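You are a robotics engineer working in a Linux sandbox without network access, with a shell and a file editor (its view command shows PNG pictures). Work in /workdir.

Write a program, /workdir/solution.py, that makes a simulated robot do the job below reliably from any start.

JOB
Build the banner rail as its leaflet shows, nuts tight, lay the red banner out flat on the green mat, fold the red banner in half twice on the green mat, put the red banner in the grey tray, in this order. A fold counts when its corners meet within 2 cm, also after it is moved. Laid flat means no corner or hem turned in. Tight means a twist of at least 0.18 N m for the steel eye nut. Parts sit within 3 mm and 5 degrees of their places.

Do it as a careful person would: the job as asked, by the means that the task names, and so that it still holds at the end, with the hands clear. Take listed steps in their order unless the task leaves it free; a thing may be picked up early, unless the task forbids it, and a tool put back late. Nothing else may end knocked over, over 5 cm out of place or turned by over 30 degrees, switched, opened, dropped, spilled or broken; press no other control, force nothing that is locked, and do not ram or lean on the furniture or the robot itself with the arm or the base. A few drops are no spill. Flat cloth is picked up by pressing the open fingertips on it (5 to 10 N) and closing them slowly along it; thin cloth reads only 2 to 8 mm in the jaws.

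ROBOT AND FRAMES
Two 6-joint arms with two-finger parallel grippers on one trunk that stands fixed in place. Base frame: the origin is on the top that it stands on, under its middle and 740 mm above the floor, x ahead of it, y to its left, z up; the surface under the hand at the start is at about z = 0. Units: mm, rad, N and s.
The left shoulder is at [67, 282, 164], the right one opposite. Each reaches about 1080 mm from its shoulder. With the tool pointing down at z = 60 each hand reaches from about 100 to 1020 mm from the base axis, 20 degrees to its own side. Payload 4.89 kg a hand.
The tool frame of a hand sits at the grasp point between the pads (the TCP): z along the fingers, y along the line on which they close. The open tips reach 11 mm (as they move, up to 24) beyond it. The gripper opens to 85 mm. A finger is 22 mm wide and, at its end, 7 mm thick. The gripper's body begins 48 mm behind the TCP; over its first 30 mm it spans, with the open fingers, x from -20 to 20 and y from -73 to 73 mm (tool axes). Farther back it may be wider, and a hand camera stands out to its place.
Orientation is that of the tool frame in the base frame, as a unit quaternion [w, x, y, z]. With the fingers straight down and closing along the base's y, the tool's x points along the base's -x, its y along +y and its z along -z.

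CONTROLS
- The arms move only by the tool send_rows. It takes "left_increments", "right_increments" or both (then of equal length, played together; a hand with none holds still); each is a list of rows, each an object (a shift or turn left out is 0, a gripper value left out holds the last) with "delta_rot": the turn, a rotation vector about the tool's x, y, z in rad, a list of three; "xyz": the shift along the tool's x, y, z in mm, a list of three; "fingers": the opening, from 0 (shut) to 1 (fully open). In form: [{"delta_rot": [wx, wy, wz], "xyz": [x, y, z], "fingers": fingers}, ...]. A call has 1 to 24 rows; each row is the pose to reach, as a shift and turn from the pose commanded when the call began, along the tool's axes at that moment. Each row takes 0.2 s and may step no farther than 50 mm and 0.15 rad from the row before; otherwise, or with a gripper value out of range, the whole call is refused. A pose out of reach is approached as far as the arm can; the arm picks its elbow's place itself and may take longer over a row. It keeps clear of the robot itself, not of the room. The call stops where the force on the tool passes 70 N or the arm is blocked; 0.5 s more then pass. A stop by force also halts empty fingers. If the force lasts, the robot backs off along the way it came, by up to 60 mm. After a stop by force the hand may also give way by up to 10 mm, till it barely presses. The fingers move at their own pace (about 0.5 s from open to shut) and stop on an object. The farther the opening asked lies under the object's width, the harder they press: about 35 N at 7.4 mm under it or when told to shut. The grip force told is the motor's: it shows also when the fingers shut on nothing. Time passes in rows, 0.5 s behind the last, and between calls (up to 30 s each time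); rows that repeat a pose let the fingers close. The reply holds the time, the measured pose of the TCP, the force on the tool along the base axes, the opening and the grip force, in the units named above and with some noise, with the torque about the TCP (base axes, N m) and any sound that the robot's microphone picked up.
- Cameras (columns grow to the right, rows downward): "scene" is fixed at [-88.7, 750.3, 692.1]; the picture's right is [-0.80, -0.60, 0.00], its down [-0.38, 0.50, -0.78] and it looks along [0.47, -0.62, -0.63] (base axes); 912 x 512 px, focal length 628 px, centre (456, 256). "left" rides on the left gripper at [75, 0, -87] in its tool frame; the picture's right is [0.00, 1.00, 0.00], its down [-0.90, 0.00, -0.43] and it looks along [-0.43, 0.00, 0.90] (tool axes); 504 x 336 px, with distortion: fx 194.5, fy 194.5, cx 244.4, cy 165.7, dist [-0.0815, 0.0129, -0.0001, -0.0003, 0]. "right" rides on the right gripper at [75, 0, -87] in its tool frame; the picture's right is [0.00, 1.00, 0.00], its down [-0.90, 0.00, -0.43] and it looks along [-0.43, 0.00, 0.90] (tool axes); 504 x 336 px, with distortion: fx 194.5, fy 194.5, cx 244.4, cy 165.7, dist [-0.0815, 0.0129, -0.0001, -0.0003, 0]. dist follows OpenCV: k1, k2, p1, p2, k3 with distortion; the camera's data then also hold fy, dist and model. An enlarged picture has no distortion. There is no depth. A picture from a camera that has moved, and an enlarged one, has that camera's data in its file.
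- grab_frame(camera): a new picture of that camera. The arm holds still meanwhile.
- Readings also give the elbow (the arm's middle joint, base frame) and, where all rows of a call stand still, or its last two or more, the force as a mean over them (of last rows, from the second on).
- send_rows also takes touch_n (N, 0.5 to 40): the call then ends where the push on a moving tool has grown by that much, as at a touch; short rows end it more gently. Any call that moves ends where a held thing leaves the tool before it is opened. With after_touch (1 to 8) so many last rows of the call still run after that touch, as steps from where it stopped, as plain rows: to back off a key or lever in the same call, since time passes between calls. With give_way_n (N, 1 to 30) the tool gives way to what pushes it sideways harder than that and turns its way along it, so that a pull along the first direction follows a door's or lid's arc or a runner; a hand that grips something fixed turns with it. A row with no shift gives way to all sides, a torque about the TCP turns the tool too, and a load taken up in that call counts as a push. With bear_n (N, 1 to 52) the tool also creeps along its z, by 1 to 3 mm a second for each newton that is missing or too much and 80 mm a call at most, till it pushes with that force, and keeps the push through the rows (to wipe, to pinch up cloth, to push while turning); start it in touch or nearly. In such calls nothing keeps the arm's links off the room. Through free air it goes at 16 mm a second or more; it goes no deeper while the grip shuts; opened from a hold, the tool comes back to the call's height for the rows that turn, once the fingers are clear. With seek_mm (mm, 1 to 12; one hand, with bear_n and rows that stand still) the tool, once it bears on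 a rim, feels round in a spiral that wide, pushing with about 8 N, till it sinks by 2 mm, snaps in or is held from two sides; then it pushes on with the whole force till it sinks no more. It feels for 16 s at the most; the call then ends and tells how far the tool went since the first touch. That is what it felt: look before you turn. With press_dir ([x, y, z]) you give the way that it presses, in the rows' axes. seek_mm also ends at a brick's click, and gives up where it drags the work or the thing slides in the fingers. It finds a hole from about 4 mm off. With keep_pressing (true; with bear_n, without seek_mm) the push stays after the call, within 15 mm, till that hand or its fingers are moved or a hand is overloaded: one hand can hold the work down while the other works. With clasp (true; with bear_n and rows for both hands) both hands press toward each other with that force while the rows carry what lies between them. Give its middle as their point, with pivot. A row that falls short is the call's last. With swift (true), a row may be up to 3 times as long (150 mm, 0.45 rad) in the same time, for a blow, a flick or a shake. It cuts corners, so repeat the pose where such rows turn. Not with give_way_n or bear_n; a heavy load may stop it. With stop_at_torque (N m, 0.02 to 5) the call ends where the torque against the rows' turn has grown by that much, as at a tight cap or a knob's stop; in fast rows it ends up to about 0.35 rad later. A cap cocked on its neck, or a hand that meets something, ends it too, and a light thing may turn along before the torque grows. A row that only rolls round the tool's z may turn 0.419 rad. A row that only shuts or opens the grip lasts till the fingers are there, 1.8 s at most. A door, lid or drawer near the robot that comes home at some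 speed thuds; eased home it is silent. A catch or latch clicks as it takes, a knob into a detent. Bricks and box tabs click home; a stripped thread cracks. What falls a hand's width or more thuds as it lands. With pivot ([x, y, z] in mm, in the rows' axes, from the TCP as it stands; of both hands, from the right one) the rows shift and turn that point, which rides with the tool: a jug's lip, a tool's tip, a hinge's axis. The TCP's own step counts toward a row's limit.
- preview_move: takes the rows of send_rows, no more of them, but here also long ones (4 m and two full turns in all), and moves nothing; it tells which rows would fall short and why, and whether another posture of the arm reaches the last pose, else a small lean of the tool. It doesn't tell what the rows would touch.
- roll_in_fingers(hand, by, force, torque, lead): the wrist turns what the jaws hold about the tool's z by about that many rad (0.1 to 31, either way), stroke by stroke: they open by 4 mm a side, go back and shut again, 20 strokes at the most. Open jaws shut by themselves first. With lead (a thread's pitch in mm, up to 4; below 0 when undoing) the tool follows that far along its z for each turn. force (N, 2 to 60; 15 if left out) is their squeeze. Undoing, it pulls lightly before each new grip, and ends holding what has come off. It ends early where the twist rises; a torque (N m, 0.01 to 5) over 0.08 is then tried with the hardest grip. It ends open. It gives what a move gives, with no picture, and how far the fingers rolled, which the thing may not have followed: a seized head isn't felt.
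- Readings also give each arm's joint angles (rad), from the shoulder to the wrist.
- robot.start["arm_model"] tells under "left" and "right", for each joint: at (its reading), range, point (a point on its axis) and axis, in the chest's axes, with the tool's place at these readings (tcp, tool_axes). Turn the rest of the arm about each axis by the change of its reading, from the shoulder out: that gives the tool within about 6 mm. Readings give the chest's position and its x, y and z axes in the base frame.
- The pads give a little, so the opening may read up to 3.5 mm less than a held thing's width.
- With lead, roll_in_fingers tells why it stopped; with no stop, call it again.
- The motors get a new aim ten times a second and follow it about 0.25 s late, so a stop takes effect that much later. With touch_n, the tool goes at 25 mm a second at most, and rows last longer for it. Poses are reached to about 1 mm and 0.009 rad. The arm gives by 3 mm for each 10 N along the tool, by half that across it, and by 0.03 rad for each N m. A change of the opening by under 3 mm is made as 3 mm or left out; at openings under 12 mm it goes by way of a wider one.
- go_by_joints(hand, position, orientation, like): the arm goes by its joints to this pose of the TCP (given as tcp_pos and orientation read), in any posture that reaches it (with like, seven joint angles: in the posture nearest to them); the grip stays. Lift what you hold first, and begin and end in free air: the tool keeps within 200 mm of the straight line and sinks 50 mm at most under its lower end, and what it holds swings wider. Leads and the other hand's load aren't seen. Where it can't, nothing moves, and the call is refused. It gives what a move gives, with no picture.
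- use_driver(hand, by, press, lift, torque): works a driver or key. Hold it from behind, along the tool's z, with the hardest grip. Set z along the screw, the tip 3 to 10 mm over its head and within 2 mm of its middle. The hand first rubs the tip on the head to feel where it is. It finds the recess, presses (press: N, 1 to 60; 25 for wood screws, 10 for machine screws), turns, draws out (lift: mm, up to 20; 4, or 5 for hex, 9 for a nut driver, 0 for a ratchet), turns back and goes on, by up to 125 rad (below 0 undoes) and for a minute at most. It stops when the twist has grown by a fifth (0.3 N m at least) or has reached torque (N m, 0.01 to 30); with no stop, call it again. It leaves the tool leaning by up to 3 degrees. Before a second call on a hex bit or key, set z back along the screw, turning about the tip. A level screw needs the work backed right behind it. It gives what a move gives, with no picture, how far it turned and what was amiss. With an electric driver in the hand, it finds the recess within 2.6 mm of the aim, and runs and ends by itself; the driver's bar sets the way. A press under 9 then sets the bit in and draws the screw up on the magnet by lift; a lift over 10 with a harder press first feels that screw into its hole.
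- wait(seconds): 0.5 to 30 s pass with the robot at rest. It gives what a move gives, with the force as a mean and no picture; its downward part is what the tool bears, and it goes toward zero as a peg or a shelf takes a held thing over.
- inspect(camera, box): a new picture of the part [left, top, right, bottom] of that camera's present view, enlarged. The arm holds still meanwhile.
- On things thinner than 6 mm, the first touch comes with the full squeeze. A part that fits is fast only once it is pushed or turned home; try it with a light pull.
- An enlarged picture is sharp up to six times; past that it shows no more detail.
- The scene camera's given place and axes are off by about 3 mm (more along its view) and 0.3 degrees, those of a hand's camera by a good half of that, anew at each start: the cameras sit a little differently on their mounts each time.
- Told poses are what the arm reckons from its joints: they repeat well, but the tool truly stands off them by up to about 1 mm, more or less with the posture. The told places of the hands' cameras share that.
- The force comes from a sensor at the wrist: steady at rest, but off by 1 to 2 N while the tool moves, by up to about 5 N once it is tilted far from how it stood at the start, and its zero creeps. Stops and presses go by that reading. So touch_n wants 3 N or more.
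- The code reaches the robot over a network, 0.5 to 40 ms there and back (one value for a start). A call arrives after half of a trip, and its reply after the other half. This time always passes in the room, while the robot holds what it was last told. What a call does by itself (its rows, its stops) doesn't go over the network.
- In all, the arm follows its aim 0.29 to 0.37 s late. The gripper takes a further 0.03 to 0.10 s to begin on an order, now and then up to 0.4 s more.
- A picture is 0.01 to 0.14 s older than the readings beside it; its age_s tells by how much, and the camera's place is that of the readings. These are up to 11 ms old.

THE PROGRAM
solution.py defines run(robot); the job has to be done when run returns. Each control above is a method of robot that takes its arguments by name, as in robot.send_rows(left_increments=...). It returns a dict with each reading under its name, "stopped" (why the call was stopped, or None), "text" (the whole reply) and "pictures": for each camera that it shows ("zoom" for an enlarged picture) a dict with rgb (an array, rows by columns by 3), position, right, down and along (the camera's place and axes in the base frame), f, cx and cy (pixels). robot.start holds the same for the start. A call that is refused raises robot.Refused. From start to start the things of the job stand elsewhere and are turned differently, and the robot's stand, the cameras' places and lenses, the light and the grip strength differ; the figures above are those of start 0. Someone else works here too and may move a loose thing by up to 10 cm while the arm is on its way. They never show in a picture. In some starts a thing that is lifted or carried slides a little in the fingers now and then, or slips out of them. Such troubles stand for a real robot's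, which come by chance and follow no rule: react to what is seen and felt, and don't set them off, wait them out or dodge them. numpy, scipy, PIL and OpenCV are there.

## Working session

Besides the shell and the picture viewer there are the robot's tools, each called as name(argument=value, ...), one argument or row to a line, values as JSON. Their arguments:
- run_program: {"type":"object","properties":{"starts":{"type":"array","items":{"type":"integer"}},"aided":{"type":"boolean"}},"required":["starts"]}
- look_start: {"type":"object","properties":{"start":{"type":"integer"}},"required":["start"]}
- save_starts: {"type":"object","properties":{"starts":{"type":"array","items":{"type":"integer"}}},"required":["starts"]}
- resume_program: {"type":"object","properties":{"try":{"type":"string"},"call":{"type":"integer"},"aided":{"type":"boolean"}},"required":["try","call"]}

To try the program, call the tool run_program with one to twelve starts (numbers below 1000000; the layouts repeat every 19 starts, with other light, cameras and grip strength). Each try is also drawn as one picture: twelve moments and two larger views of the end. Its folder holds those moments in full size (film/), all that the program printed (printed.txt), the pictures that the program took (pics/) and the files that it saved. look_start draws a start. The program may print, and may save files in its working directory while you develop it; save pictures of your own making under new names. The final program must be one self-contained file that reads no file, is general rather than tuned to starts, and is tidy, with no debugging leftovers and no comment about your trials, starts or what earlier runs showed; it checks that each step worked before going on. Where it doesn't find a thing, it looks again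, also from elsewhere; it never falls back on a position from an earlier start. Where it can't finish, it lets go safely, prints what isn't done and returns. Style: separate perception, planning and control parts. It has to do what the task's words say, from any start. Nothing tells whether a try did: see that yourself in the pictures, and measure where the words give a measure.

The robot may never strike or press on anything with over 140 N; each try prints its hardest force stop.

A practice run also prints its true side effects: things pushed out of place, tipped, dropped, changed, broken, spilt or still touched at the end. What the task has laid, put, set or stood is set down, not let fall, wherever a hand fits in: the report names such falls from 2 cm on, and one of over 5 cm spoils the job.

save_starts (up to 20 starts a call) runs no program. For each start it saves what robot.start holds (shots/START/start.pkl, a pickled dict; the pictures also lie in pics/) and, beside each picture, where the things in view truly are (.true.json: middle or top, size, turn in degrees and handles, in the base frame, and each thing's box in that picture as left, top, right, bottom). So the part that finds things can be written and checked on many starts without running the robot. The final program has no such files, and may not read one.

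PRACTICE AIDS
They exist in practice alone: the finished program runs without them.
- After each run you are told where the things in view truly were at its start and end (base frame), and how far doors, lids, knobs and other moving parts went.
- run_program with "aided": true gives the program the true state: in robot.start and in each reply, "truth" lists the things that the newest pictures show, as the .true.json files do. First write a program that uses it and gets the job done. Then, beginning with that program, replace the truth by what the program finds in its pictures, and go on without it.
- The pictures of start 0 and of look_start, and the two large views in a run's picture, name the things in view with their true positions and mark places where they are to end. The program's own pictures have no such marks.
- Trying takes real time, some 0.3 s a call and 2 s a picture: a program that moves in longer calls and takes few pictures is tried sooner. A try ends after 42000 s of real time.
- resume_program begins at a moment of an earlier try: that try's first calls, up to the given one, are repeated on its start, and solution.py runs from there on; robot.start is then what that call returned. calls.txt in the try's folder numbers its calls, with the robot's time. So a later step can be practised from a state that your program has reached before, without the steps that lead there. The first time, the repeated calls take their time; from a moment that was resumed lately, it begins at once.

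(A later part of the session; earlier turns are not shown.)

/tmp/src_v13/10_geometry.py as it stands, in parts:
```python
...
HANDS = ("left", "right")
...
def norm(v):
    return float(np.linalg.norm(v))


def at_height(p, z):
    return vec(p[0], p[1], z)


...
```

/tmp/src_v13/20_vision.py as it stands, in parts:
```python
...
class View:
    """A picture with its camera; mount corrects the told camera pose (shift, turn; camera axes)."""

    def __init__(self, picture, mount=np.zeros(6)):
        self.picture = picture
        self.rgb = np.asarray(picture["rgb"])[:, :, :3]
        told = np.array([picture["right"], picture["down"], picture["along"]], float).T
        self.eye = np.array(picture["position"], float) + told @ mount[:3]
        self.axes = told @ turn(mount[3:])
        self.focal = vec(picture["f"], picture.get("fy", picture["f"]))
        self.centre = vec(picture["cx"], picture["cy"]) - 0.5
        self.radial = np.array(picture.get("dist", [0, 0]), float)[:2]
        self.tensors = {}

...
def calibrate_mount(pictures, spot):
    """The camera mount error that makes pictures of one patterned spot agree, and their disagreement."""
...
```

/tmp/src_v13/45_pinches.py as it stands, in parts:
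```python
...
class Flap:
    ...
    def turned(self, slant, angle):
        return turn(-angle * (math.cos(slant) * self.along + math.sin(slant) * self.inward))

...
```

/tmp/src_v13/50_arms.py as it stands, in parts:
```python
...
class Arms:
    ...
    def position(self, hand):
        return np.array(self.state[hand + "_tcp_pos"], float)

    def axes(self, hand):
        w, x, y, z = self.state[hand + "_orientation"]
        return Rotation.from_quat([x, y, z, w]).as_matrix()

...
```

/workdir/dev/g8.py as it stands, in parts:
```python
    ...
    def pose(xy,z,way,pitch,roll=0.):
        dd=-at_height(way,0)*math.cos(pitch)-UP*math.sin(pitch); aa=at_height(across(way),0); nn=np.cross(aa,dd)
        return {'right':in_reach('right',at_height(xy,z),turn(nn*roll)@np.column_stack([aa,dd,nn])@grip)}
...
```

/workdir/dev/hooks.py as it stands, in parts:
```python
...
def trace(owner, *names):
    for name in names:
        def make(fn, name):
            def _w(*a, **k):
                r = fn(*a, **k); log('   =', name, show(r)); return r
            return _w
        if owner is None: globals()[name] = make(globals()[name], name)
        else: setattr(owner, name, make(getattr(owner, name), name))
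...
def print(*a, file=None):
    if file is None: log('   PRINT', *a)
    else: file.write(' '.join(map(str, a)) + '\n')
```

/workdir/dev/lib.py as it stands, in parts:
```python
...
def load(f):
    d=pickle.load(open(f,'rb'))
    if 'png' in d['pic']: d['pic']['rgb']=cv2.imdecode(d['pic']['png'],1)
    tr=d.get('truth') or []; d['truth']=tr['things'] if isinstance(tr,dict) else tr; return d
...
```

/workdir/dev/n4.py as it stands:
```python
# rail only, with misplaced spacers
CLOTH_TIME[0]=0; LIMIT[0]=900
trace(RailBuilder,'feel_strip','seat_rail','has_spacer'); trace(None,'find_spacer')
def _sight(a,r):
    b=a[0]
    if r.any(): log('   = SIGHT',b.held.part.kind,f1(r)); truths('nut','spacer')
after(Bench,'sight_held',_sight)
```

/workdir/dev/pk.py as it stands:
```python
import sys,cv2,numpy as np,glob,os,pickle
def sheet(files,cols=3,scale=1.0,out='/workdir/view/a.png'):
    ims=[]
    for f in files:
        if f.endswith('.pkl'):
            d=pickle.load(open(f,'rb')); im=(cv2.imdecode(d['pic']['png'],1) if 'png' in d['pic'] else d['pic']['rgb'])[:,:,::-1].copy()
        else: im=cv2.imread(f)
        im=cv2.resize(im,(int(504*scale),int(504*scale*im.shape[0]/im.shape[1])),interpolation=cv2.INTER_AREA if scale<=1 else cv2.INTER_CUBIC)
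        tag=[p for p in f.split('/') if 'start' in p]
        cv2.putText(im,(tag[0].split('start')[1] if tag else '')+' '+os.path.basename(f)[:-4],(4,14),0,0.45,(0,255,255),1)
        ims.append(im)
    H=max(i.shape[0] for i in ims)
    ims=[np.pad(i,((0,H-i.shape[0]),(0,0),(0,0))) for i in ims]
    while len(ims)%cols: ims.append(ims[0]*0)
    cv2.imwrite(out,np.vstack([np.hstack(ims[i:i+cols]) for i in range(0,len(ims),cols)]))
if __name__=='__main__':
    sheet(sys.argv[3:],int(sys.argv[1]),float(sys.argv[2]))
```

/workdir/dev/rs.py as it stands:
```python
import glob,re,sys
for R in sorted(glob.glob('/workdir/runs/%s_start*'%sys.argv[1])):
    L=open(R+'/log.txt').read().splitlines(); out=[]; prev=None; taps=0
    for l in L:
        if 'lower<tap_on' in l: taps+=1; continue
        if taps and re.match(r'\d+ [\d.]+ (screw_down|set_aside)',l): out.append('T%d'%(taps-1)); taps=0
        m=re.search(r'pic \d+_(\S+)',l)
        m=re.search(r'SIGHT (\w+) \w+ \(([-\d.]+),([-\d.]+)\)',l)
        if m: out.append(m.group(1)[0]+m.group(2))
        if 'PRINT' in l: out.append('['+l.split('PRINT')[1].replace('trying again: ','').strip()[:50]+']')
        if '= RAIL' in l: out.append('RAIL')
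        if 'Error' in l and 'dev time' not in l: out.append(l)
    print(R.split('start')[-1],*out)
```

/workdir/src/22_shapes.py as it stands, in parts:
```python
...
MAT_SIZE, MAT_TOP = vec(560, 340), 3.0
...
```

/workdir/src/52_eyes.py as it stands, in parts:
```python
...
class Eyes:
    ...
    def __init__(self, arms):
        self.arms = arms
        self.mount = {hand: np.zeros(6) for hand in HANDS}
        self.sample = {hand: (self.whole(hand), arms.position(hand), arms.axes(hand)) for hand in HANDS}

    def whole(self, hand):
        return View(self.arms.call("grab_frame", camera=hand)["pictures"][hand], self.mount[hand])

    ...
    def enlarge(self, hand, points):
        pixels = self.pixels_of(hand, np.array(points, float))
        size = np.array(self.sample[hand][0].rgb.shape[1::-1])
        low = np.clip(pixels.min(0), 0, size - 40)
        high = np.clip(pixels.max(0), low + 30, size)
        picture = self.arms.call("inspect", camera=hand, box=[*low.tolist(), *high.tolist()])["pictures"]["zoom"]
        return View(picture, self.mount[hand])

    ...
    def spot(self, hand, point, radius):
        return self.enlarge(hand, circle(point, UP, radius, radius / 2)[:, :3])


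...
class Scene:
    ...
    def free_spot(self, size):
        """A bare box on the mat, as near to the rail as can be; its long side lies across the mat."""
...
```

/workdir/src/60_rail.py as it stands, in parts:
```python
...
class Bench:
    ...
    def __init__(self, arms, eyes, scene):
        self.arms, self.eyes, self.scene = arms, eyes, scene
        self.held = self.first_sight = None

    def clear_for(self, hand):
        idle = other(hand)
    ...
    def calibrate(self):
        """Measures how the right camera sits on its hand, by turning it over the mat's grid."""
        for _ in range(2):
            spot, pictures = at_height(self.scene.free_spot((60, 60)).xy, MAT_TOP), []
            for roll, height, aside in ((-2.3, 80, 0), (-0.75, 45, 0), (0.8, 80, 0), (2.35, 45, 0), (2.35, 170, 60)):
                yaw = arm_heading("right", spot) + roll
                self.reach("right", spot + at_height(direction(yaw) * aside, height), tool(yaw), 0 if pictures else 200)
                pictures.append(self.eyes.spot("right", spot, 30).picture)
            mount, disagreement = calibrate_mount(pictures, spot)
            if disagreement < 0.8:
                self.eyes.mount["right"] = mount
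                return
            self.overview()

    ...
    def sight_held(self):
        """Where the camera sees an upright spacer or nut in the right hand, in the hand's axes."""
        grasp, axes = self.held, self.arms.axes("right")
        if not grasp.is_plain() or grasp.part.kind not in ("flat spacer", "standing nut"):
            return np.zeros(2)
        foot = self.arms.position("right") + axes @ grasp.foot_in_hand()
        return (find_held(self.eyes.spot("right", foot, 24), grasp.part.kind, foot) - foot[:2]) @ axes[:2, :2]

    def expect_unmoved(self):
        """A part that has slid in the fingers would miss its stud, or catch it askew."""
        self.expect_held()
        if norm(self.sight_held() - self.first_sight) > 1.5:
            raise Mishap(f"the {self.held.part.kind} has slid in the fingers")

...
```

```bash
cd /workdir; cat > dev/camoff.py <<'E'
import pickle,numpy as np,glob,sys
from scipy.spatial.transform import Rotation as Ro
np.set_printoptions(precision=2,suppress=True,linewidth=200)
for R in sorted(glob.glob('runs/%s_start*'%sys.argv[1])):
  for hand in ('right','left'):
    A=[];B=[];A2=[];B2=[];P=[]
    for f in sorted(glob.glob(R+'/*.pkl')):
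        d=pickle.load(open(f,'rb'))
        if d['hand']!=hand: continue
        s=d['state']; w,x,y,z=s[hand+'_orientation']; M=Ro.from_quat([x,y,z,w]).as_matrix()
        A.append(np.c_[M,np.eye(3)]); B.append(d['pic']['position']-np.array(s[hand+'_tcp_pos'])-M@[75,0,-87]); P.append(s[hand+'_tcp_pos'])
    if len(A)<10: continue
    A=np.vstack(A);B=np.concatenate(B)
    sol=np.linalg.lstsq(np.vstack([A,0.05*np.eye(6)]),np.r_[B,np.zeros(6)],rcond=None)[0]
    s3=np.linalg.lstsq(A[:,:3],B,rcond=None)[0]
    print(R[-9:],hand,len(B)//3,'tool',sol[:3],'base',sol[3:],'rms',(A@sol-B).reshape(-1,3).std(0),'| tool only',s3,(A[:,:3]@s3-B).reshape(-1,3).std(0))
E
python dev/camoff.py 100
```

```text
start2024 right 103 tool [ 0.05  0.01 -0.44] base [-0.6   0.42 -0.27] rms [0.21 0.18 0.18] | tool only [ 0.37  0.26 -0.16] [0.34 0.28 0.18]
start2025 right 89 tool [ 0.05 -0.02 -2.37] base [-0.42  1.04 -2.28] rms [0.18 0.18 0.15] | tool only [ 0.24  0.45 -0.09] [0.27 0.44 0.15]
start2026 right 96 tool [ 0.05  0.01 -0.18] base [-0.97  0.09 -0.04] rms [0.17 0.17 0.2 ] | tool only [ 0.53  0.1  -0.13] [0.45 0.19 0.2 ]
_start406 right 91 tool [ 0.07 -0.01  0.7 ] base [-0.27  0.69  0.8 ] rms [0.17 0.18 0.26] | tool only [ 0.15  0.33 -0.09] [0.23 0.33 0.26]
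_start411 right 87 tool [0.06 0.01 0.1 ] base [-1.08 -0.01  0.21] rms [0.17 0.19 0.19] | tool only [ 0.57  0.04 -0.09] [0.46 0.24 0.19]
_start413 right 60 tool [ 0.02 -0.05 -2.69] base [ 0.65 -0.76 -2.63] rms [0.23 0.25 0.27] | tool only [-0.27 -0.54 -0.08] [0.41 0.44 0.27]
_start418 right 56 tool [0.07 0.05 1.48] base [ 0.66 -0.24  1.7 ] rms [0.13 0.19 0.18] | tool only [-0.26 -0.13 -0.22] [0.27 0.26 0.18]
_start419 right 89 tool [ 0.06  0.01 -0.14] base [ 0.36 -0.92 -0.04] rms [0.17 0.18 0.2 ] | tool only [-0.1  -0.48 -0.11] [0.26 0.43 0.2 ]
_start420 right 100 tool [ 0.1  -0.05  0.48] base [0.76 0.48 0.58] rms [0.17 0.18 0.18] | tool only [-0.35  0.2  -0.1 ] [0.39 0.29 0.18]
_start421 right 140 tool [ 0.02 -0.02  0.34] base [ 0.36 -0.85  0.45] rms [0.15 0.17 0.18] | tool only [-0.16 -0.52 -0.11] [0.25 0.42 0.18]
_start422 right 71 tool [ 0.1  -0.03 -0.83] base [-0.63 -0.51 -0.73] rms [0.15 0.2  0.16] | tool only [ 0.43 -0.21 -0.09] [0.31 0.28 0.16]
_start423 right 83 tool [ 0.09  0.02 -0.  ] base [-0.39  0.82  0.15] rms [0.18 0.17 0.16] | tool only [ 0.27  0.48 -0.14] [0.28 0.4  0.16]
```

```bash
cd /workdir; python - <<'E'
import re
def sub(f,a,b):
    s=open(f).read(); assert s.count(a)==1,(f,a,s.count(a)); open(f,'w').write(s.replace(a,b))
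sub('src/20_vision.py','''    """A picture with its camera; mount corrects the told camera pose (shift, turn; camera axes)."""

    def __init__(self, picture, mount=np.zeros(6)):''','''    """A picture with its camera; mount (shift, turn; camera axes) and offset (base axes) correct its told pose."""

    def __init__(self, picture, mount=np.zeros(6), offset=np.zeros(3)):''')
sub('src/20_vision.py','''np.array(picture["position"], float) + told @ mount[:3]''','''np.array(picture["position"], float) + told @ mount[:3] - offset''')
open('src/20_vision.py','a').write('''

def camera_offset(pictures, poses):
    """How far the told places of a hand's camera lie off the hand's told poses, whichever way the hand is turned."""
    terms = np.vstack([np.c_[axes, np.eye(3)[:, :2]] for _, axes in poses])
    gaps = np.ravel([np.array(picture["position"]) - position for picture, (position, _) in zip(pictures, poses)])
    return at_height(np.linalg.lstsq(terms, gaps, rcond=None)[0][3:], 0)
''')
sub('src/52_eyes.py','''        self.mount = {hand: np.zeros(6) for hand in HANDS}
''','''        self.mount = {hand: np.zeros(6) for hand in HANDS}
        self.offset = {hand: np.zeros(3) for hand in HANDS}
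''')
sub('src/52_eyes.py','''["pictures"][hand], self.mount[hand])''','''["pictures"][hand], self.mount[hand], self.offset[hand])''')
sub('src/52_eyes.py','''        return View(picture, self.mount[hand])''','''        return View(picture, self.mount[hand], self.offset[hand])''')
sub('src/60_rail.py','''            spot, pictures = at_height(self.scene.free_spot((60, 60)).xy, MAT_TOP), []''','''            spot, pictures, poses = at_height(self.scene.free_spot((60, 60)).xy, MAT_TOP), [], []''')
sub('src/60_rail.py','''                pictures.append(self.eyes.spot("right", spot, 30).picture)
            mount, disagreement = calibrate_mount(pictures, spot)
''','''                pictures.append(self.eyes.spot("right", spot, 30).picture)
                poses.append((self.arms.position("right"), self.arms.axes("right")))
            self.eyes.offset["right"] = camera_offset(pictures, poses)
            mount, disagreement = calibrate_mount(pictures, spot)
''')
sub('src/60_rail.py','''        self.held = self.first_sight = None
''','''        self.held = self.first_sight = None
        self.slide_allowed = 1.6
''')
sub('src/60_rail.py','''        if norm(self.sight_held() - self.first_sight) > 1.5:
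''','''        if norm(self.sight_held() - self.first_sight) > self.slide_allowed:
            self.slide_allowed += 0.3
''')
E
grep -n "View(" src/*.py; cat >> dev/n4.py <<'E'
trace(None,'camera_offset')
E
sed -i 's/m=re.search(r.SIGHT.*/m=re.search(r"SIGHT (\\w+) \\w+ \\(([-\\d.]+),([-\\d.]+)\\)",l)/; s/out.append(m.group(1)\[0\]+m.group(2))/out.append(m.group(1)[0]+m.group(2)+","+m.group(3))/' dev/rs.py; cat dev/rs.py | sed -n 7,10p; dev/build.sh f2 v4 v6 f4 n4
```

```text
src/20_vision.py:222:        views = [View(picture, mount) for picture in pictures]
src/20_vision.py:226:    told = [View(picture) for picture in pictures]
src/52_eyes.py:16:        return View(self.arms.call("grab_frame", camera=hand)["pictures"][hand], self.mount[hand], self.offset[hand])
src/52_eyes.py:29:        return View(picture, self.mount[hand], self.offset[hand])
        m=re.search(r'pic \d+_(\S+)',l)
        m=re.search(r"SIGHT (\w+) \w+ \(([-\d.]+),([-\d.]+)\)",l)
        if m: out.append(m.group(1)[0]+m.group(2)+","+m.group(3))
        if 'PRINT' in l: out.append('['+l.split('PRINT')[1].replace('trying again: ','').strip()[:50]+']')
```

run_program(
  starts=[406,411,419,420,421,423,2024,2025,2026,424,425,426],
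  aided=true,
)

```text
start 406: the program ran to its end; ended at 400 s after 254 calls; force stops 0; side effects: none; picture: runs/101_start406/film.png
truly, at the start (base frame, mm): black clamp strip middle [291.0, 327.0, 5.0], turned -10.0 degrees; white nylon spacer middle [506.0, 321.0, 5.0], turned -42.0 degrees; white nylon spacer middle [386.0, 446.0, 5.0], turned -62.0 degrees; steel eye nut middle [317.0, 457.0, 8.0], turned -10.0 degrees; steel eye nut middle [453.0, 474.0, 8.0], turned 43.0 degrees; red banner middle [330.0, -58.0, 24.0], its own corners [[265.0, -158.0, 4.0], [351.0, -159.0, 4.0], [498.0, -65.0, 10.0], [323.0, 27.0, 30.0]], 23% lying open; green mat top [372.0, -100.0, 3.0], turned -90.0 degrees; grey tray top [389.0, -511.0, 4.0], turned -88.0 degrees; banner rail leaflet middle [644.0, 200.0, 133.0], turned -90.0 degrees
truly, at the end (base frame, mm): black clamp strip middle [371.0, 235.0, 28.0], turned 0.0 degrees; white nylon spacer middle [256.0, 236.0, 38.0], turned -90.0 degrees; white nylon spacer middle [487.0, 235.0, 38.0], turned -108.0 degrees; steel eye nut middle [256.0, 236.0, 63.0], turned 2.0 degrees; steel eye nut middle [486.0, 235.0, 63.0], turned 1.0 degrees; red banner middle [330.0, -58.0, 24.0], its own corners [[265.0, -158.0, 4.0], [351.0, -159.0, 4.0], [498.0, -65.0, 10.0], [323.0, 27.0, 30.0]], 23% lying open; green mat top [372.0, -100.0, 3.0], turned -90.0 degrees; grey tray top [389.0, -511.0, 4.0], turned -88.0 degrees; banner rail middle [371.0, 235.0, 29.0], turned 0.0 degrees; banner rail leaflet middle [644.0, 200.0, 133.0], turned -90.0 degrees

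start 411: the program ran to its end; ended at 366 s after 238 calls; force stops 0; side effects: none; picture: runs/101_start411/film.png
truly, at the start (base frame, mm): black clamp strip middle [364.0, 271.0, 5.0], turned -1.0 degrees; white nylon spacer middle [446.0, 372.0, 5.0], turned 63.0 degrees; white nylon spacer middle [176.0, 391.0, 5.0], turned -85.0 degrees; steel eye nut middle [375.0, 348.0, 8.0], turned 125.0 degrees; red banner middle [367.0, -94.0, 25.0], its own corners [[288.0, -198.0, 4.0], [391.0, -157.0, 4.0], [525.0, -120.0, 6.0], [369.0, -22.0, 29.0]], 23% lying open; green mat top [372.0, -150.0, 3.0], turned -90.0 degrees; grey tray top [401.0, -581.0, 4.0], turned -84.0 degrees; banner rail leaflet middle [644.0, 150.0, 133.0], turned -90.0 degrees; banner rail middle [372.0, 185.0, 29.0], turned 0.0 degrees
truly, at the end (base frame, mm): black clamp strip middle [371.0, 185.0, 28.0], turned 0.0 degrees; white nylon spacer middle [257.0, 186.0, 38.0], turned 7.0 degrees; white nylon spacer middle [487.0, 185.0, 38.0], turned 90.0 degrees; steel eye nut middle [256.0, 186.0, 63.0], turned 3.0 degrees; steel eye nut middle [486.0, 185.0, 63.0], turned 1.0 degrees; red banner middle [367.0, -94.0, 25.0], its own corners [[288.0, -198.0, 4.0], [391.0, -157.0, 4.0], [525.0, -120.0, 6.0], [369.0, -22.0, 29.0]], 23% lying open; green mat top [372.0, -150.0, 3.0], turned -90.0 degrees; grey tray top [401.0, -581.0, 4.0], turned -84.0 degrees; banner rail middle [371.0, 185.0, 29.0], turned 0.0 degrees; banner rail leaflet middle [644.0, 150.0, 133.0], turned -90.0 degrees

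start 419: the program ran to its end; ended at 420 s after 287 calls; force stops 0; side effects: none; picture: runs/101_start419/film.png
truly, at the start (base frame, mm): black clamp strip middle [274.0, 326.0, 5.0], turned 2.0 degrees; white nylon spacer middle [481.0, 351.0, 5.0], turned 51.0 degrees; white nylon spacer middle [385.0, 391.0, 5.0], turned -67.0 degrees; steel eye nut middle [201.0, 441.0, 8.0], turned -91.0 degrees; steel eye nut middle [267.0, 393.0, 8.0], turned -107.0 degrees; red banner middle [366.0, -69.0, 24.0], its own corners [[283.0, -182.0, 4.0], [388.0, -138.0, 4.0], [530.0, -93.0, 4.0], [363.0, -4.0, 37.0]], 23% lying open; green mat top [372.0, -100.0, 3.0], turned -90.0 degrees; grey tray top [387.0, -535.0, 4.0], turned -96.0 degrees; banner rail leaflet middle [648.0, 215.0, 133.0], turned -91.0 degrees; banner rail middle [372.0, 235.0, 29.0], turned 0.0 degrees
truly, at the end (base frame, mm): black clamp strip middle [373.0, 235.0, 28.0], turned 0.0 degrees; white nylon spacer middle [488.0, 235.0, 38.0], turned 1.0 degrees; white nylon spacer middle [257.0, 236.0, 38.0], turned -115.0 degrees; steel eye nut middle [487.0, 235.0, 63.0], turned 0.0 degrees; steel eye nut middle [257.0, 236.0, 63.0], turned -1.0 degrees; red banner middle [366.0, -69.0, 24.0], its own corners [[283.0, -182.0, 4.0], [388.0, -138.0, 4.0], [530.0, -93.0, 4.0], [363.0, -4.0, 37.0]], 23% lying open; green mat top [372.0, -100.0, 3.0], turned -90.0 degrees; grey tray top [387.0, -535.0, 4.0], turned -96.0 degrees; banner rail middle [372.0, 235.0, 29.0], turned 0.0 degrees; banner rail leaflet middle [648.0, 215.0, 133.0], turned -91.0 degrees

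start 420: the program ran to its end; ended at 429 s after 276 calls; force stops 0; side effects: none; picture: runs/101_start420/film.png
truly, at the start (base frame, mm): black clamp strip middle [368.0, 299.0, 5.0], turned -2.0 degrees; white nylon spacer middle [593.0, 460.0, 5.0], turned 127.0 degrees; white nylon spacer middle [242.0, 399.0, 5.0], turned -10.0 degrees; steel eye nut middle [485.0, 400.0, 8.0], turned 90.0 degrees; steel eye nut middle [328.0, 450.0, 8.0], turned 117.0 degrees; red banner middle [361.0, -112.0, 27.0], its own corners [[287.0, -202.0, 4.0], [369.0, -169.0, 4.0], [480.0, -174.0, 7.0], [373.0, -75.0, 52.0]], 21% lying open; green mat top [372.0, -100.0, 3.0], turned -90.0 degrees; grey tray top [452.0, -519.0, 4.0], turned -91.0 degrees; banner rail leaflet middle [644.0, 200.0, 133.0], turned -90.0 degrees; banner rail middle [372.0, 235.0, 29.0], turned 0.0 degrees
truly, at the end (base frame, mm): black clamp strip middle [372.0, 235.0, 28.0], turned 0.0 degrees; white nylon spacer middle [487.0, 235.0, 38.0], turned -39.0 degrees; white nylon spacer middle [257.0, 235.0, 38.0], turned -175.0 degrees; steel eye nut middle [257.0, 236.0, 63.0], turned 2.0 degrees; steel eye nut middle [487.0, 235.0, 63.0], turned 1.0 degrees; red banner middle [361.0, -112.0, 27.0], its own corners [[287.0, -202.0, 4.0], [369.0, -169.0, 4.0], [480.0, -174.0, 7.0], [373.0, -75.0, 52.0]], 21% lying open; green mat top [372.0, -100.0, 3.0], turned -90.0 degrees; grey tray top [452.0, -519.0, 4.0], turned -91.0 degrees; banner rail middle [372.0, 236.0, 29.0], turned 0.0 degrees; banner rail leaflet middle [644.0, 200.0, 133.0], turned -90.0 degrees

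start 421: the program ran to its end; ended at 373 s after 234 calls; force stops 0; side effects: none; picture: runs/101_start421/film.png
truly, at the start (base frame, mm): black clamp strip middle [281.0, 273.0, 5.0], turned -8.0 degrees; white nylon spacer middle [319.0, 386.0, 5.0], turned -124.0 degrees; white nylon spacer middle [305.0, 342.0, 5.0], turned -88.0 degrees; steel eye nut middle [383.0, 407.0, 8.0], turned 104.0 degrees; steel eye nut middle [250.0, 381.0, 8.0], turned 20.0 degrees; red banner middle [312.0, -154.0, 25.0], its own corners [[256.0, -279.0, 4.0], [343.0, -218.0, 4.0], [473.0, -159.0, 4.0], [303.0, -81.0, 16.0]], 25% lying open; green mat top [322.0, -150.0, 3.0], turned -90.0 degrees; grey tray top [424.0, -590.0, 4.0], turned -95.0 degrees; banner rail leaflet middle [599.0, 197.0, 133.0], turned -90.0 degrees; banner rail middle [322.0, 185.0, 29.0], turned 0.0 degrees
truly, at the end (base frame, mm): black clamp strip middle [323.0, 186.0, 28.0], turned 0.0 degrees; white nylon spacer middle [438.0, 186.0, 38.0], turned -177.0 degrees; steel eye nut middle [437.0, 185.0, 63.0], turned 0.0 degrees; steel eye nut middle [208.0, 186.0, 63.0], turned -180.0 degrees; red banner middle [312.0, -154.0, 25.0], its own corners [[256.0, -279.0, 4.0], [343.0, -218.0, 4.0], [473.0, -159.0, 4.0], [303.0, -81.0, 16.0]], 25% lying open; green mat top [322.0, -150.0, 3.0], turned -90.0 degrees; grey tray top [424.0, -590.0, 4.0], turned -95.0 degrees; banner rail middle [322.0, 186.0, 29.0], turned 0.0 degrees; banner rail leaflet middle [599.0, 197.0, 133.0], turned -90.0 degrees

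start 423: the program ran to its end; ended at 358 s after 227 calls; force stops 0; side effects: none; picture: runs/101_start423/film.png
truly, at the start (base frame, mm): black clamp strip middle [384.0, 306.0, 5.0], turned 0.0 degrees; white nylon spacer middle [284.0, 445.0, 5.0], turned 137.0 degrees; white nylon spacer middle [442.0, 401.0, 5.0], turned 87.0 degrees; steel eye nut middle [171.0, 362.0, 8.0], turned -104.0 degrees; steel eye nut middle [281.0, 382.0, 8.0], turned -63.0 degrees; red banner middle [353.0, -125.0, 26.0], its own corners [[233.0, -179.0, 4.0], [344.0, -186.0, 4.0], [462.0, -229.0, 18.0], [304.0, -120.0, 53.0]], 21% lying open; green mat top [372.0, -100.0, 3.0], turned -90.0 degrees; grey tray top [332.0, -533.0, 4.0], turned -93.0 degrees; banner rail leaflet middle [648.0, 210.0, 133.0], turned -90.0 degrees
truly, at the end (base frame, mm): black clamp strip middle [373.0, 235.0, 28.0], turned 0.0 degrees; white nylon spacer middle [487.0, 236.0, 38.0], turned 68.0 degrees; white nylon spacer middle [257.0, 235.0, 38.0], turned 41.0 degrees; steel eye nut middle [487.0, 235.0, 63.0], turned 0.0 degrees; steel eye nut middle [257.0, 236.0, 63.0], turned 0.0 degrees; red banner middle [353.0, -125.0, 26.0], its own corners [[233.0, -179.0, 4.0], [344.0, -186.0, 4.0], [462.0, -229.0, 18.0], [304.0, -120.0, 53.0]], 21% lying open; grey tray top [332.0, -533.0, 4.0], turned -93.0 degrees; banner rail middle [372.0, 235.0, 29.0], turned 0.0 degrees; banner rail leaflet middle [648.0, 210.0, 133.0], turned -90.0 degrees

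start 2024: the program ran to its end; ended at 361 s after 230 calls; force stops 0; side effects: none; picture: runs/101_start2024/film.png
truly, at the start (base frame, mm): black clamp strip middle [373.0, 311.0, 5.0], turned -3.0 degrees; white nylon spacer middle [296.0, 388.0, 5.0], turned -124.0 degrees; white nylon spacer middle [523.0, 387.0, 5.0], turned 88.0 degrees; steel eye nut middle [79.0, 264.0, 8.0], turned -94.0 degrees; steel eye nut middle [383.0, 373.0, 8.0], turned -99.0 degrees; red banner middle [320.0, -47.0, 24.0], its own corners [[256.0, -169.0, 4.0], [353.0, -109.0, 8.0], [435.0, -65.0, 4.0], [280.0, 10.0, 51.0]], 22% lying open; green mat top [372.0, -100.0, 3.0], turned -90.0 degrees; grey tray top [331.0, -548.0, 4.0], turned -96.0 degrees; banner rail leaflet middle [646.0, 218.0, 133.0], turned -89.0 degrees; banner rail middle [372.0, 235.0, 29.0], turned 0.0 degrees
truly, at the end (base frame, mm): black clamp strip middle [371.0, 236.0, 28.0], turned 0.0 degrees; white nylon spacer middle [256.0, 236.0, 38.0], turned -172.0 degrees; white nylon spacer middle [486.0, 235.0, 38.0], turned 40.0 degrees; steel eye nut middle [256.0, 236.0, 63.0], turned -1.0 degrees; steel eye nut middle [486.0, 235.0, 63.0], turned 1.0 degrees; red banner middle [320.0, -47.0, 24.0], its own corners [[256.0, -169.0, 4.0], [353.0, -109.0, 8.0], [435.0, -65.0, 4.0], [280.0, 10.0, 51.0]], 22% lying open; green mat top [372.0, -100.0, 3.0], turned -90.0 degrees; grey tray top [331.0, -548.0, 4.0], turned -96.0 degrees; banner rail middle [371.0, 235.0, 29.0], turned 0.0 degrees; banner rail leaflet middle [646.0, 218.0, 133.0], turned -89.0 degrees

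start 2025: the program ran to its end; ended at 423 s after 303 calls; force stops 0; side effects: none; picture: runs/101_start2025/film.png
truly, at the start (base frame, mm): black clamp strip middle [342.0, 320.0, 5.0], turned 4.0 degrees; white nylon spacer middle [219.0, 421.0, 5.0], turned -105.0 degrees; white nylon spacer middle [376.0, 406.0, 5.0], turned -48.0 degrees; steel eye nut middle [328.0, 385.0, 8.0], turned 74.0 degrees; steel eye nut middle [450.0, 418.0, 8.0], turned -160.0 degrees; red banner middle [399.0, -164.0, 27.0], its own corners [[323.0, -252.0, 4.0], [410.0, -221.0, 4.0], [537.0, -193.0, 4.0], [370.0, -95.0, 33.0]], 21% lying open; green mat top [372.0, -100.0, 3.0], turned -90.0 degrees; banner rail leaflet middle [644.0, 200.0, 133.0], turned -90.0 degrees; banner rail middle [372.0, 235.0, 29.0], turned 0.0 degrees
truly, at the end (base frame, mm): black clamp strip middle [371.0, 235.0, 28.0], turned 0.0 degrees; white nylon spacer middle [487.0, 235.0, 38.0], turned -176.0 degrees; white nylon spacer middle [256.0, 236.0, 38.0], turned -105.0 degrees; steel eye nut middle [256.0, 236.0, 63.0], turned -1.0 degrees; steel eye nut middle [486.0, 235.0, 63.0], turned -1.0 degrees; red banner middle [399.0, -164.0, 27.0], its own corners [[323.0, -252.0, 4.0], [410.0, -221.0, 4.0], [537.0, -193.0, 4.0], [370.0, -95.0, 33.0]], 21% lying open; green mat top [372.0, -100.0, 3.0], turned -90.0 degrees; grey tray top [443.0, -546.0, 4.0], turned -91.0 degrees; banner rail middle [371.0, 235.0, 29.0], turned 0.0 degrees; banner rail leaflet middle [644.0, 200.0, 133.0], turned -90.0 degrees

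start 2026: the program ran to its end; ended at 372 s after 238 calls; force stops 0; side effects: none; picture: runs/101_start2026/film.png
truly, at the start (base frame, mm): black clamp strip middle [364.0, 271.0, 5.0], turned -1.0 degrees; white nylon spacer middle [446.0, 372.0, 5.0], turned 63.0 degrees; white nylon spacer middle [176.0, 391.0, 5.0], turned -85.0 degrees; steel eye nut middle [37.0, 172.0, 8.0], turned -7.0 degrees; steel eye nut middle [375.0, 348.0, 8.0], turned 125.0 degrees; red banner middle [367.0, -94.0, 25.0], its own corners [[288.0, -198.0, 4.0], [391.0, -157.0, 4.0], [525.0, -120.0, 6.0], [369.0, -22.0, 29.0]], 23% lying open; green mat top [372.0, -150.0, 3.0], turned -90.0 degrees; grey tray top [401.0, -581.0, 4.0], turned -84.0 degrees; banner rail leaflet middle [644.0, 150.0, 133.0], turned -90.0 degrees; banner rail middle [372.0, 185.0, 29.0], turned 0.0 degrees
truly, at the end (base frame, mm): black clamp strip middle [372.0, 185.0, 28.0], turned 0.0 degrees; white nylon spacer middle [257.0, 185.0, 38.0], turned 11.0 degrees; white nylon spacer middle [487.0, 185.0, 38.0], turned 111.0 degrees; steel eye nut middle [256.0, 186.0, 63.0], turned 1.0 degrees; steel eye nut middle [486.0, 185.0, 63.0], turned -1.0 degrees; red banner middle [367.0, -94.0, 25.0], its own corners [[288.0, -198.0, 4.0], [391.0, -157.0, 4.0], [525.0, -120.0, 6.0], [369.0, -22.0, 29.0]], 23% lying open; green mat top [372.0, -150.0, 3.0], turned -90.0 degrees; grey tray top [401.0, -581.0, 4.0], turned -84.0 degrees; banner rail middle [372.0, 185.0, 29.0], turned 0.0 degrees; banner rail leaflet middle [644.0, 150.0, 133.0], turned -90.0 degrees

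start 424: the program ran to its end; ended at 417 s after 281 calls; force stops 0; side effects: none; picture: runs/101_start424/film.png
truly, at the start (base frame, mm): black clamp strip middle [307.0, 479.0, 5.0], turned 5.0 degrees; white nylon spacer middle [198.0, 357.0, 5.0], turned -131.0 degrees; white nylon spacer middle [392.0, 359.0, 5.0], turned -49.0 degrees; steel eye nut middle [495.0, 335.0, 8.0], turned 146.0 degrees; steel eye nut middle [453.0, 406.0, 8.0], turned 52.0 degrees; red banner middle [347.0, -101.0, 27.0], its own corners [[226.0, -152.0, 4.0], [336.0, -159.0, 4.0], [480.0, -197.0, 12.0], [363.0, -36.0, 52.0]], 23% lying open; grey tray top [317.0, -473.0, 4.0], turned -102.0 degrees
truly, at the end (base frame, mm): black clamp strip middle [372.0, 285.0, 28.0], turned 0.0 degrees; white nylon spacer middle [487.0, 285.0, 38.0], turned 105.0 degrees; white nylon spacer middle [257.0, 285.0, 38.0], turned -99.0 degrees; steel eye nut middle [257.0, 286.0, 63.0], turned 3.0 degrees; steel eye nut middle [487.0, 285.0, 63.0], turned -3.0 degrees; red banner middle [347.0, -101.0, 27.0], its own corners [[226.0, -152.0, 4.0], [336.0, -159.0, 4.0], [480.0, -197.0, 12.0], [363.0, -36.0, 52.0]], 23% lying open; green mat top [372.0, -50.0, 3.0], turned -90.0 degrees; grey tray top [317.0, -473.0, 4.0], turned -102.0 degrees; banner rail middle [372.0, 285.0, 29.0], turned 0.0 degrees; banner rail leaflet middle [644.0, 250.0, 133.0], turned -90.0 degrees

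start 425: the program ran to its end; ended at 415 s after 275 calls; force stops 0; side effects: none; picture: runs/101_start425/film.png
truly, at the start (base frame, mm): black clamp strip middle [291.0, 327.0, 5.0], turned -10.0 degrees; white nylon spacer middle [506.0, 321.0, 5.0], turned -42.0 degrees; white nylon spacer middle [386.0, 446.0, 5.0], turned -62.0 degrees; steel eye nut middle [317.0, 457.0, 8.0], turned -10.0 degrees; steel eye nut middle [453.0, 474.0, 8.0], turned 43.0 degrees; red banner middle [330.0, -58.0, 24.0], its own corners [[265.0, -158.0, 4.0], [351.0, -159.0, 4.0], [498.0, -65.0, 10.0], [323.0, 27.0, 30.0]], 23% lying open; green mat top [372.0, -100.0, 3.0], turned -90.0 degrees; grey tray top [389.0, -511.0, 4.0], turned -88.0 degrees; banner rail leaflet middle [644.0, 200.0, 133.0], turned -90.0 degrees; banner rail middle [372.0, 235.0, 29.0], turned 0.0 degrees
truly, at the end (base frame, mm): black clamp strip middle [371.0, 235.0, 28.0], turned 0.0 degrees; white nylon spacer middle [257.0, 236.0, 38.0], turned -89.0 degrees; white nylon spacer middle [487.0, 235.0, 38.0], turned -90.0 degrees; steel eye nut middle [256.0, 236.0, 63.0], turned 0.0 degrees; steel eye nut middle [486.0, 235.0, 63.0], turned 1.0 degrees; red banner middle [330.0, -58.0, 24.0], its own corners [[265.0, -158.0, 4.0], [351.0, -159.0, 4.0], [498.0, -65.0, 10.0], [323.0, 27.0, 30.0]], 23% lying open; green mat top [372.0, -100.0, 3.0], turned -90.0 degrees; grey tray top [389.0, -511.0, 4.0], turned -88.0 degrees; banner rail middle [372.0, 235.0, 29.0], turned 0.0 degrees; banner rail leaflet middle [644.0, 200.0, 133.0], turned -90.0 degrees

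start 426: the program ran to its end; ended at 263 s after 205 calls; force stops 12, the hardest at 80 N; side effects: none; picture: runs/101_start426/film.png
truly, at the start (base frame, mm): black clamp strip middle [250.0, 261.0, 5.0], turned 8.0 degrees; white nylon spacer middle [67.0, 291.0, 5.0], turned 27.0 degrees; white nylon spacer middle [261.0, 424.0, 5.0], turned 77.0 degrees; steel eye nut middle [275.0, 364.0, 8.0], turned -162.0 degrees; steel eye nut middle [355.0, 340.0, 8.0], turned 119.0 degrees; red banner middle [389.0, -201.0, 25.0], its own corners [[265.0, -253.0, 4.0], [372.0, -256.0, 4.0], [490.0, -324.0, 4.0], [447.0, -146.0, 5.0]], 25% lying open; green mat top [322.0, -150.0, 3.0], turned -90.0 degrees; banner rail leaflet middle [594.0, 150.0, 133.0], turned -90.0 degrees
truly, at the end (base frame, mm): black clamp strip middle [250.0, 261.0, 5.0], turned 8.0 degrees; white nylon spacer middle [67.0, 291.0, 5.0], turned 27.0 degrees; white nylon spacer middle [261.0, 424.0, 5.0], turned 77.0 degrees; steel eye nut middle [275.0, 364.0, 8.0], turned -162.0 degrees; steel eye nut middle [355.0, 340.0, 8.0], turned 119.0 degrees; red banner middle [389.0, -201.0, 25.0], its own corners [[265.0, -253.0, 4.0], [372.0, -256.0, 4.0], [490.0, -324.0, 4.0], [447.0, -146.0, 5.0]], 25% lying open; green mat top [322.0, -150.0, 3.0], turned -90.0 degrees; banner rail middle [322.0, 185.0, 29.0], turned 0.0 degrees; banner rail leaflet middle [594.0, 150.0, 133.0], turned -90.0 degrees
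```

```bash
cd /workdir; python dev/rs.py 101 | cut -c1-520; grep -n "STOP\|PRINT\|choose_grasp\|measure_strip" runs/101_start426/log.txt | cut -c1-220 | head -30
```

```text
2024 f0.4,0.3 f0.2,0.1 f-0.4,-0.1 f-0.3,0.0 s-0.6,-0.3 s-1.3,0.5 T2 s-0.0,-0.2 s-0.4,0.4 T1 RAIL
2025 f-0.3,-0.4 f-0.6,-0.0 f-0.3,-0.2 [a move was cut short: stopped in row 7 (right hand] f0.6,-0.1 [the flat spacer slipped] f-0.1,-0.5 f-0.1,-0.3 s0.3,-0.2 s-2.7,0.3 [the standing nut has slid in the fingers] s-0.4,0.1 s-0.9,0.2 T2 s-0.3,-0.1 s-3.0,0.1 [the standing nut has slid in the fingers] s0.0,-0.2 s-0.3,0.2 T1 RAIL
2026 f-0.2,0.2 f-0.0,0.4 f-0.4,0.2 f-0.3,0.2 s-0.1,-0.1 s-0.4,-0.1 T1 s-0.4,-0.1 s-0.3,0.1 T1 RAIL
406 f-0.3,-0.0 f0.0,0.3 f-0.1,-0.1 f-0.2,0.4 s-0.2,-0.3 s-0.3,-0.2 T1 s-0.2,-0.1 s-0.6,0.1 T2 RAIL
411 f-0.8,0.1 f-0.8,0.0 f-0.8,-0.2 f-0.0,-0.2 s-0.6,0.0 s-0.8,-0.0 T1 s-0.4,-0.3 s-0.7,-0.1 T1 RAIL
419 f0.3,-0.4 f0.3,0.2 f0.3,-0.2 f0.4,-0.2 [the lying nut slipped] [the fingers missed the standing nut] [the standing nut is no longer where it was seen] s-0.0,0.3 s0.7,-0.4 T1 s-0.0,0.1 s0.4,-0.3 T1 RAIL
420 f-0.3,0.2 f-2.3,-0.1 [the flat spacer has slid in the fingers] f-0.0,0.0 f-0.4,0.2 f-0.7,-0.3 f-1.0,-0.1 [a move was cut short: stopped in row 1 (right hand] s0.1,0.1 s0.8,0.2 T1 s0.0,-0.0 s0.1,0.3 T1 RAIL
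421 f-0.3,-0.1 f-1.7,0.1 f-0.1,-0.3 f0.1,0.1 [a move was cut short: stopped in row 4 (right hand] s0.0,0.2 s0.5,-0.0 T1 s-0.4,-0.2 s0.3,-0.2 T1 RAIL
423 f-0.1,0.2 f-0.2,0.2 f0.0,0.5 f-0.2,0.2 s-0.0,0.2 s-0.8,-0.5 T1 s0.1,0.4 s-0.4,-0.4 T1 RAIL
424 f-0.1,0.1 f-0.3,-0.2 [the flat spacer is no longer where it was seen] f-0.1,-0.3 f0.1,0.1 s-0.0,-0.2 s-0.2,-0.1 T1 s0.0,-0.1 s-0.2,0.3 T2 RAIL
425 f-0.1,-0.3 f-0.0,0.1 f-0.4,-0.2 f-0.6,-0.2 [the fingers missed the standing nut] [the standing nut is no longer where it was seen] s-0.4,0.1 s-0.4,-0.3 T1 s-0.1,-0.1 s-0.6,-0.2 T1 RAIL
426 [not done: the rail, and laying out, folding and pu]
35:25 30.9 drag_aside<fit_strip bear_n=8 r(321.7,134.0,23.9) F(0.3,4.9,0.2) T0.07 j0.89 w0.0 STOP the force on the tool passed its limit at 76 
57:41 50.9 drag_aside<fit_strip bear_n=8 r(321.7,133.8,24.0) F(0.6,4.6,0.4) T-0.03 j0.89 w0.0 STOP the force on the tool passed its limit at 77 
79:57 70.6 drag_aside<fit_strip bear_n=8 r(321.2,134.0,24.0) F(0.6,5.7,0.4) T-0.04 j0.89 w0.0 STOP the force on the tool passed its limit at 77 
101:73 90.1 drag_aside<fit_strip bear_n=8 r(321.2,133.9,24.1) F(0.3,5.9,0.6) T-0.01 j0.89 w0.0 STOP the force on the tool passed its limit at 77 
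123:89 111.5 drag_aside<fit_strip bear_n=8 r(321.9,133.9,24.0) F(0.2,5.0,0.0) T-0.05 j0.89 w0.0 STOP the force on the tool passed its limit at 77 
145:105 133.1 drag_aside<fit_strip bear_n=8 r(322.2,134.1,24.3) F(0.7,5.4,-0.4) T-0.03 j0.89 w0.0 STOP the force on the tool passed its limit at 78 
167:121 154.7 drag_aside<fit_strip bear_n=8 r(322.2,133.9,24.2) F(0.6,4.9,0.3) T-0.03 j0.89 w0.0 STOP the force on the tool passed its limit at 77 
189:137 174.3 drag_aside<fit_strip bear_n=8 r(321.3,133.8,24.0) F(0.4,5.5,0.0) T-0.05 j0.89 w0.0 STOP the force on the tool passed its limit at 80 
211:153 193.9 drag_aside<fit_strip bear_n=8 r(325.5,133.8,24.1) F(0.1,5.7,0.7) T-0.04 j0.88 w0.0 STOP the force on the tool passed its limit at 79 
233:169 215.3 drag_aside<fit_strip bear_n=8 r(322.1,133.9,24.1) F(0.7,5.8,0.8) T-0.02 j0.89 w0.0 STOP the force on the tool passed its limit at 77 
255:185 237.0 drag_aside<fit_strip bear_n=8 r(320.6,134.0,24.0) F(0.1,3.5,0.1) T-0.03 j0.89 w0.0 STOP the force on the tool passed its limit at 76 
277:201 258.4 drag_aside<fit_strip bear_n=8 r(320.8,133.8,24.1) F(0.5,5.6,0.5) T-0.01 j0.89 w0.0 STOP the force on the tool passed its limit at 77 
283:   PRINT not done: the rail, and laying out, folding and putting away the banner (the strip is not on the rail)
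```

View /workdir/runs/101_start426/film.png

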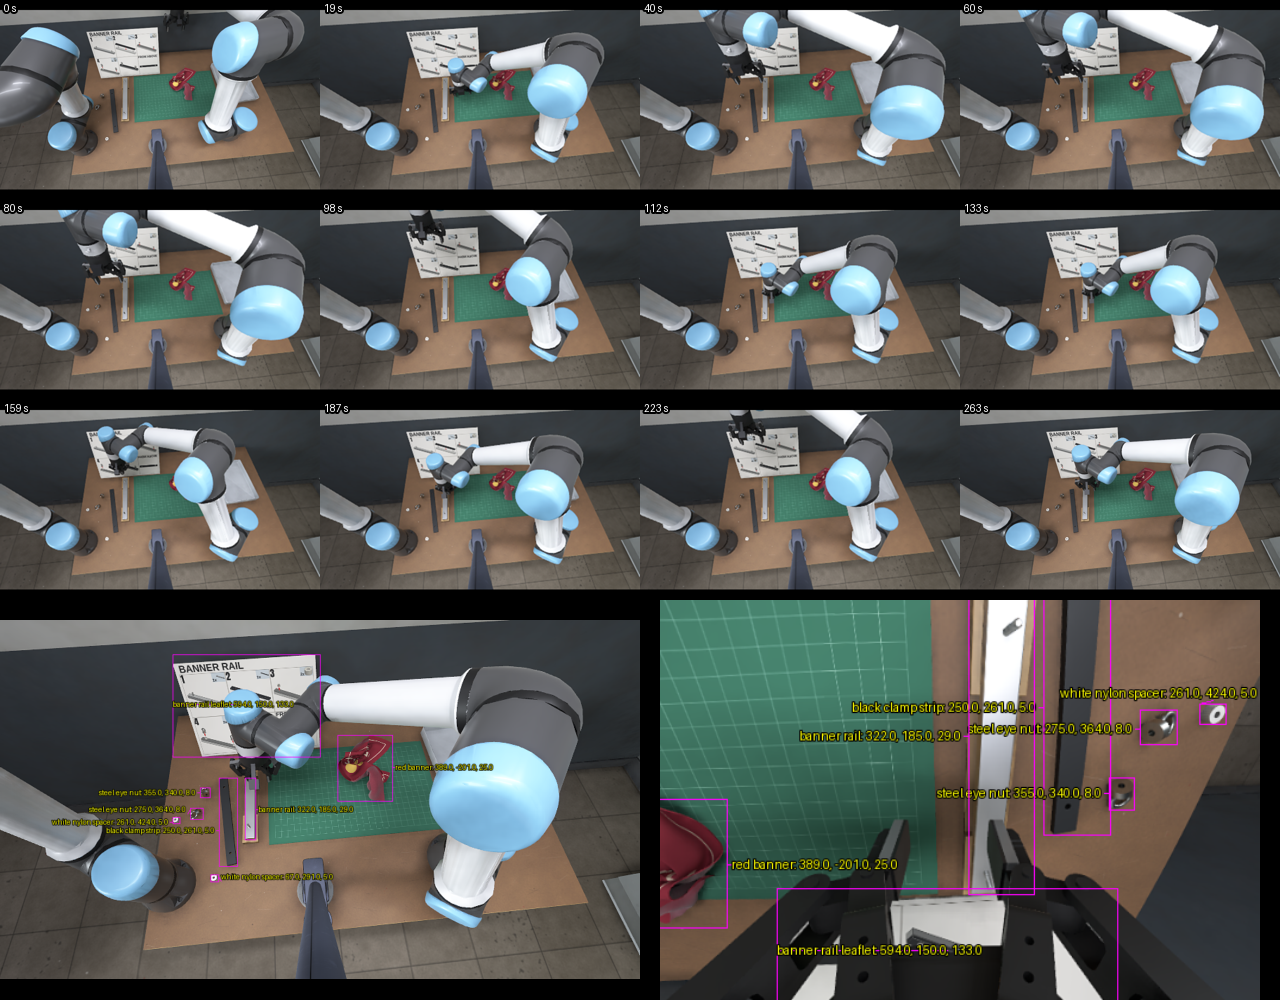

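```bash
cd /workdir; sed -n 1,45p runs/101_start426/log.txt | cut -c1-200; R=runs/101_start426; python dev/pk.py 3 0.9 $R/00[3-9]_*.pkl $R/01[01]_*.pkl; cat dev/lib.py
```

```text
   = VAR0
1   pic 001___init__
2   pic 002___init__
3 2.8 overview<run  l(-241.3,794.4,350.1) F(0.5,0.1,0.3) T-0.01 j-0.28 w85.3 r(344.9,-0.3,440.5) F(0.8,-0.7,0.4) T0.00 j0.70 w85.3 
4   pic 003_overview
   = find_mat [box (322.0,-152.0) 90.0 (560.0,340.0)]
   = find_leaflet [box (596.6,155.6) 90.4 (454.0,195.0)]
5 4.4 search<find_kit  r(450.4,169.7,359.9) F(-0.1,0.2,-0.4) T0.01 j0.79 w85.3 
6   pic 004_search
7   pic 005_search
8   pic 006_search
   = find_bar [box (326.2,183.6) 0.0 (300.0,30.0)]
   = find_bar [box (392.6,149.1) 0.0 (300.0,28.0)]
9 8.2 search<find_kit  r(230.5,170.4,359.6) F(0.6,-0.1,0.6) T-0.01 j-2.13 w85.3 
10   pic 007_search
11   pic 008_search
12   pic 009_search
   = find_bar [box (319.4,185.6) -1.5 (300.0,30.0)]
   = find_bar [box (322.2,150.0) 0.0 (300.0,28.0)]
13 13.5 calibrate<build  r(322.3,68.5,83.3) F(-0.1,0.1,-0.1) T0.02 j2.30 w85.3 
14   pic 010_calibrate
15 15.5 calibrate<build  r(322.0,67.7,47.8) F(0.0,-0.3,0.8) T0.00 j0.75 w85.3 
16   pic 011_calibrate
17 17.5 calibrate<build  r(322.2,68.0,82.7) F(0.0,-0.3,-0.1) T0.00 j-0.80 w85.3 
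18   pic 012_calibrate
19 19.4 calibrate<build  r(322.3,68.2,47.6) F(0.0,-0.4,0.7) T0.01 j-2.35 w85.3 
20   pic 013_calibrate
21 20.7 calibrate<build  r(261.6,65.2,172.8) F(0.0,-0.2,-0.4) T-0.03 j-2.26 w85.3 
22   pic 014_calibrate
   = camera_offset (1.0,-0.2,0.0)
   = calibrate_mount ((0.9,0.6,0.4,-0.0,0.0,0.0) 0.15)
23 24.1 drag_aside<fit_strip  r(322.2,150.4,84.2) F(0.6,0.2,0.1) T0.01 j0.95 w0.0 
24 26.9 lower<drag_aside touch_n=4 r(322.4,150.4,29.9) F(0.1,-0.3,0.3) T0.01 j0.95 w0.0 
   = lower -3.10
25 30.9 drag_aside<fit_strip bear_n=8 r(321.7,134.0,23.9) F(0.3,4.9,0.2) T0.07 j0.89 w0.0 STOP the force on the tool passed its limit at 76 
26 32.0 drag_aside<fit_strip  r(321.7,134.3,83.2) F(0.2,-0.5,-0.4) T0.00 j0.90 w0.0 
   = fit_strip None
27 33.3 look_down<look_at_stud  r(224.7,189.1,115.0) F(0.4,-1.0,0.2) T0.01 j1.10 w0.0 
28   pic 015_look_down
   = look_at_stud ((206.0,185.1) False)
29 35.0 look_down<look_at_stud  r(454.2,182.9,115.2) F(-0.4,0.0,-0.1) T0.00 j0.81 w0.0 
30   pic 016_look_down
   = look_at_stud ((436.0,185.2) False)
31 36.7 search<find_kit  r(449.9,171.6,359.4) F(0.0,-0.2,-0.6) T-0.02 j0.80 w85.0 
32   pic 017_search
import glob,pickle,sys,os,time,json
src=''.join(open(f).read() for f in sorted(glob.glob('/workdir/src/*.py')))
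exec(compile(src,'src','exec'),globals())
def load(f):
    d=pickle.load(open(f,'rb'))
    if 'png' in d['pic']: d['pic']['rgb']=cv2.imdecode(d['pic']['png'],1)
    tr=d.get('truth') or []; d['truth']=tr['things'] if isinstance(tr,dict) else tr; return d
def tru(d,name): return [t for t in d['truth'] if name in t['name']]
def draw(view,edges,im=None,col=(0,255,0)):
    im=cv2.resize(view.rgb[:,:,::-1],None,fx=2,fy=2,interpolation=cv2.INTER_CUBIC) if im is None else im
    for p in view.project(edges[:,:3]): cv2.circle(im,tuple(int(round(v*2+0.5)) for v in p),1,col,-1)
    return im
def crop(view,im,P,half,size=260):
    c=view.project(P)*2; w=half*view.scale(P)*2
    return cv2.warpAffine(im,np.array([[size/2/w,0,size/2-c[0]*size/2/w],[0,size/2/w,size/2-c[1]*size/2/w]]),(size,size))
def label(im,t):
    for k,l in enumerate(t.split('\n')): cv2.putText(im,l,(3,13+14*k),0,0.42,(0,255,255),1)
    return im
def sheet(ims,cols,out='/workdir/view/a.png'):
    H=max(i.shape[0] for i in ims); W=max(i.shape[1] for i in ims)
    ims=[np.pad(i,((0,H-i.shape[0]),(0,W-i.shape[1]),(0,0))) for i in ims]
    while len(ims)%cols: ims.append(ims[0]*0)
    cv2.imwrite(out,np.vstack([np.hstack(ims[i:i+cols]) for i in range(0,len(ims),cols)]))
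np.set_printoptions(precision=2,suppress=True,linewidth=160)
def alltruth(R):
    T={}
    for f in sorted(glob.glob(R+'/*.pkl')):
        for t in load(f)['truth']: T[(t['name'],tuple(t.get('centre',t.get('top'))))]=t
    return {'truth':list(T.values())}
def rail_of(d): return np.array([t for t in d['truth'] if t['name']=='banner rail'][0]['centre'])
def view_of(d): return View(d['pic'],d['mount'] if d.get('mount') is not None else np.zeros(6))
def loadpng(f):
    p=json.load(open(f[:-4]+'.json')); p['rgb']=cv2.imread(f)[:,:,::-1].copy(); return p
def viewpng(f): return View(loadpng(f),np.zeros(6))
```

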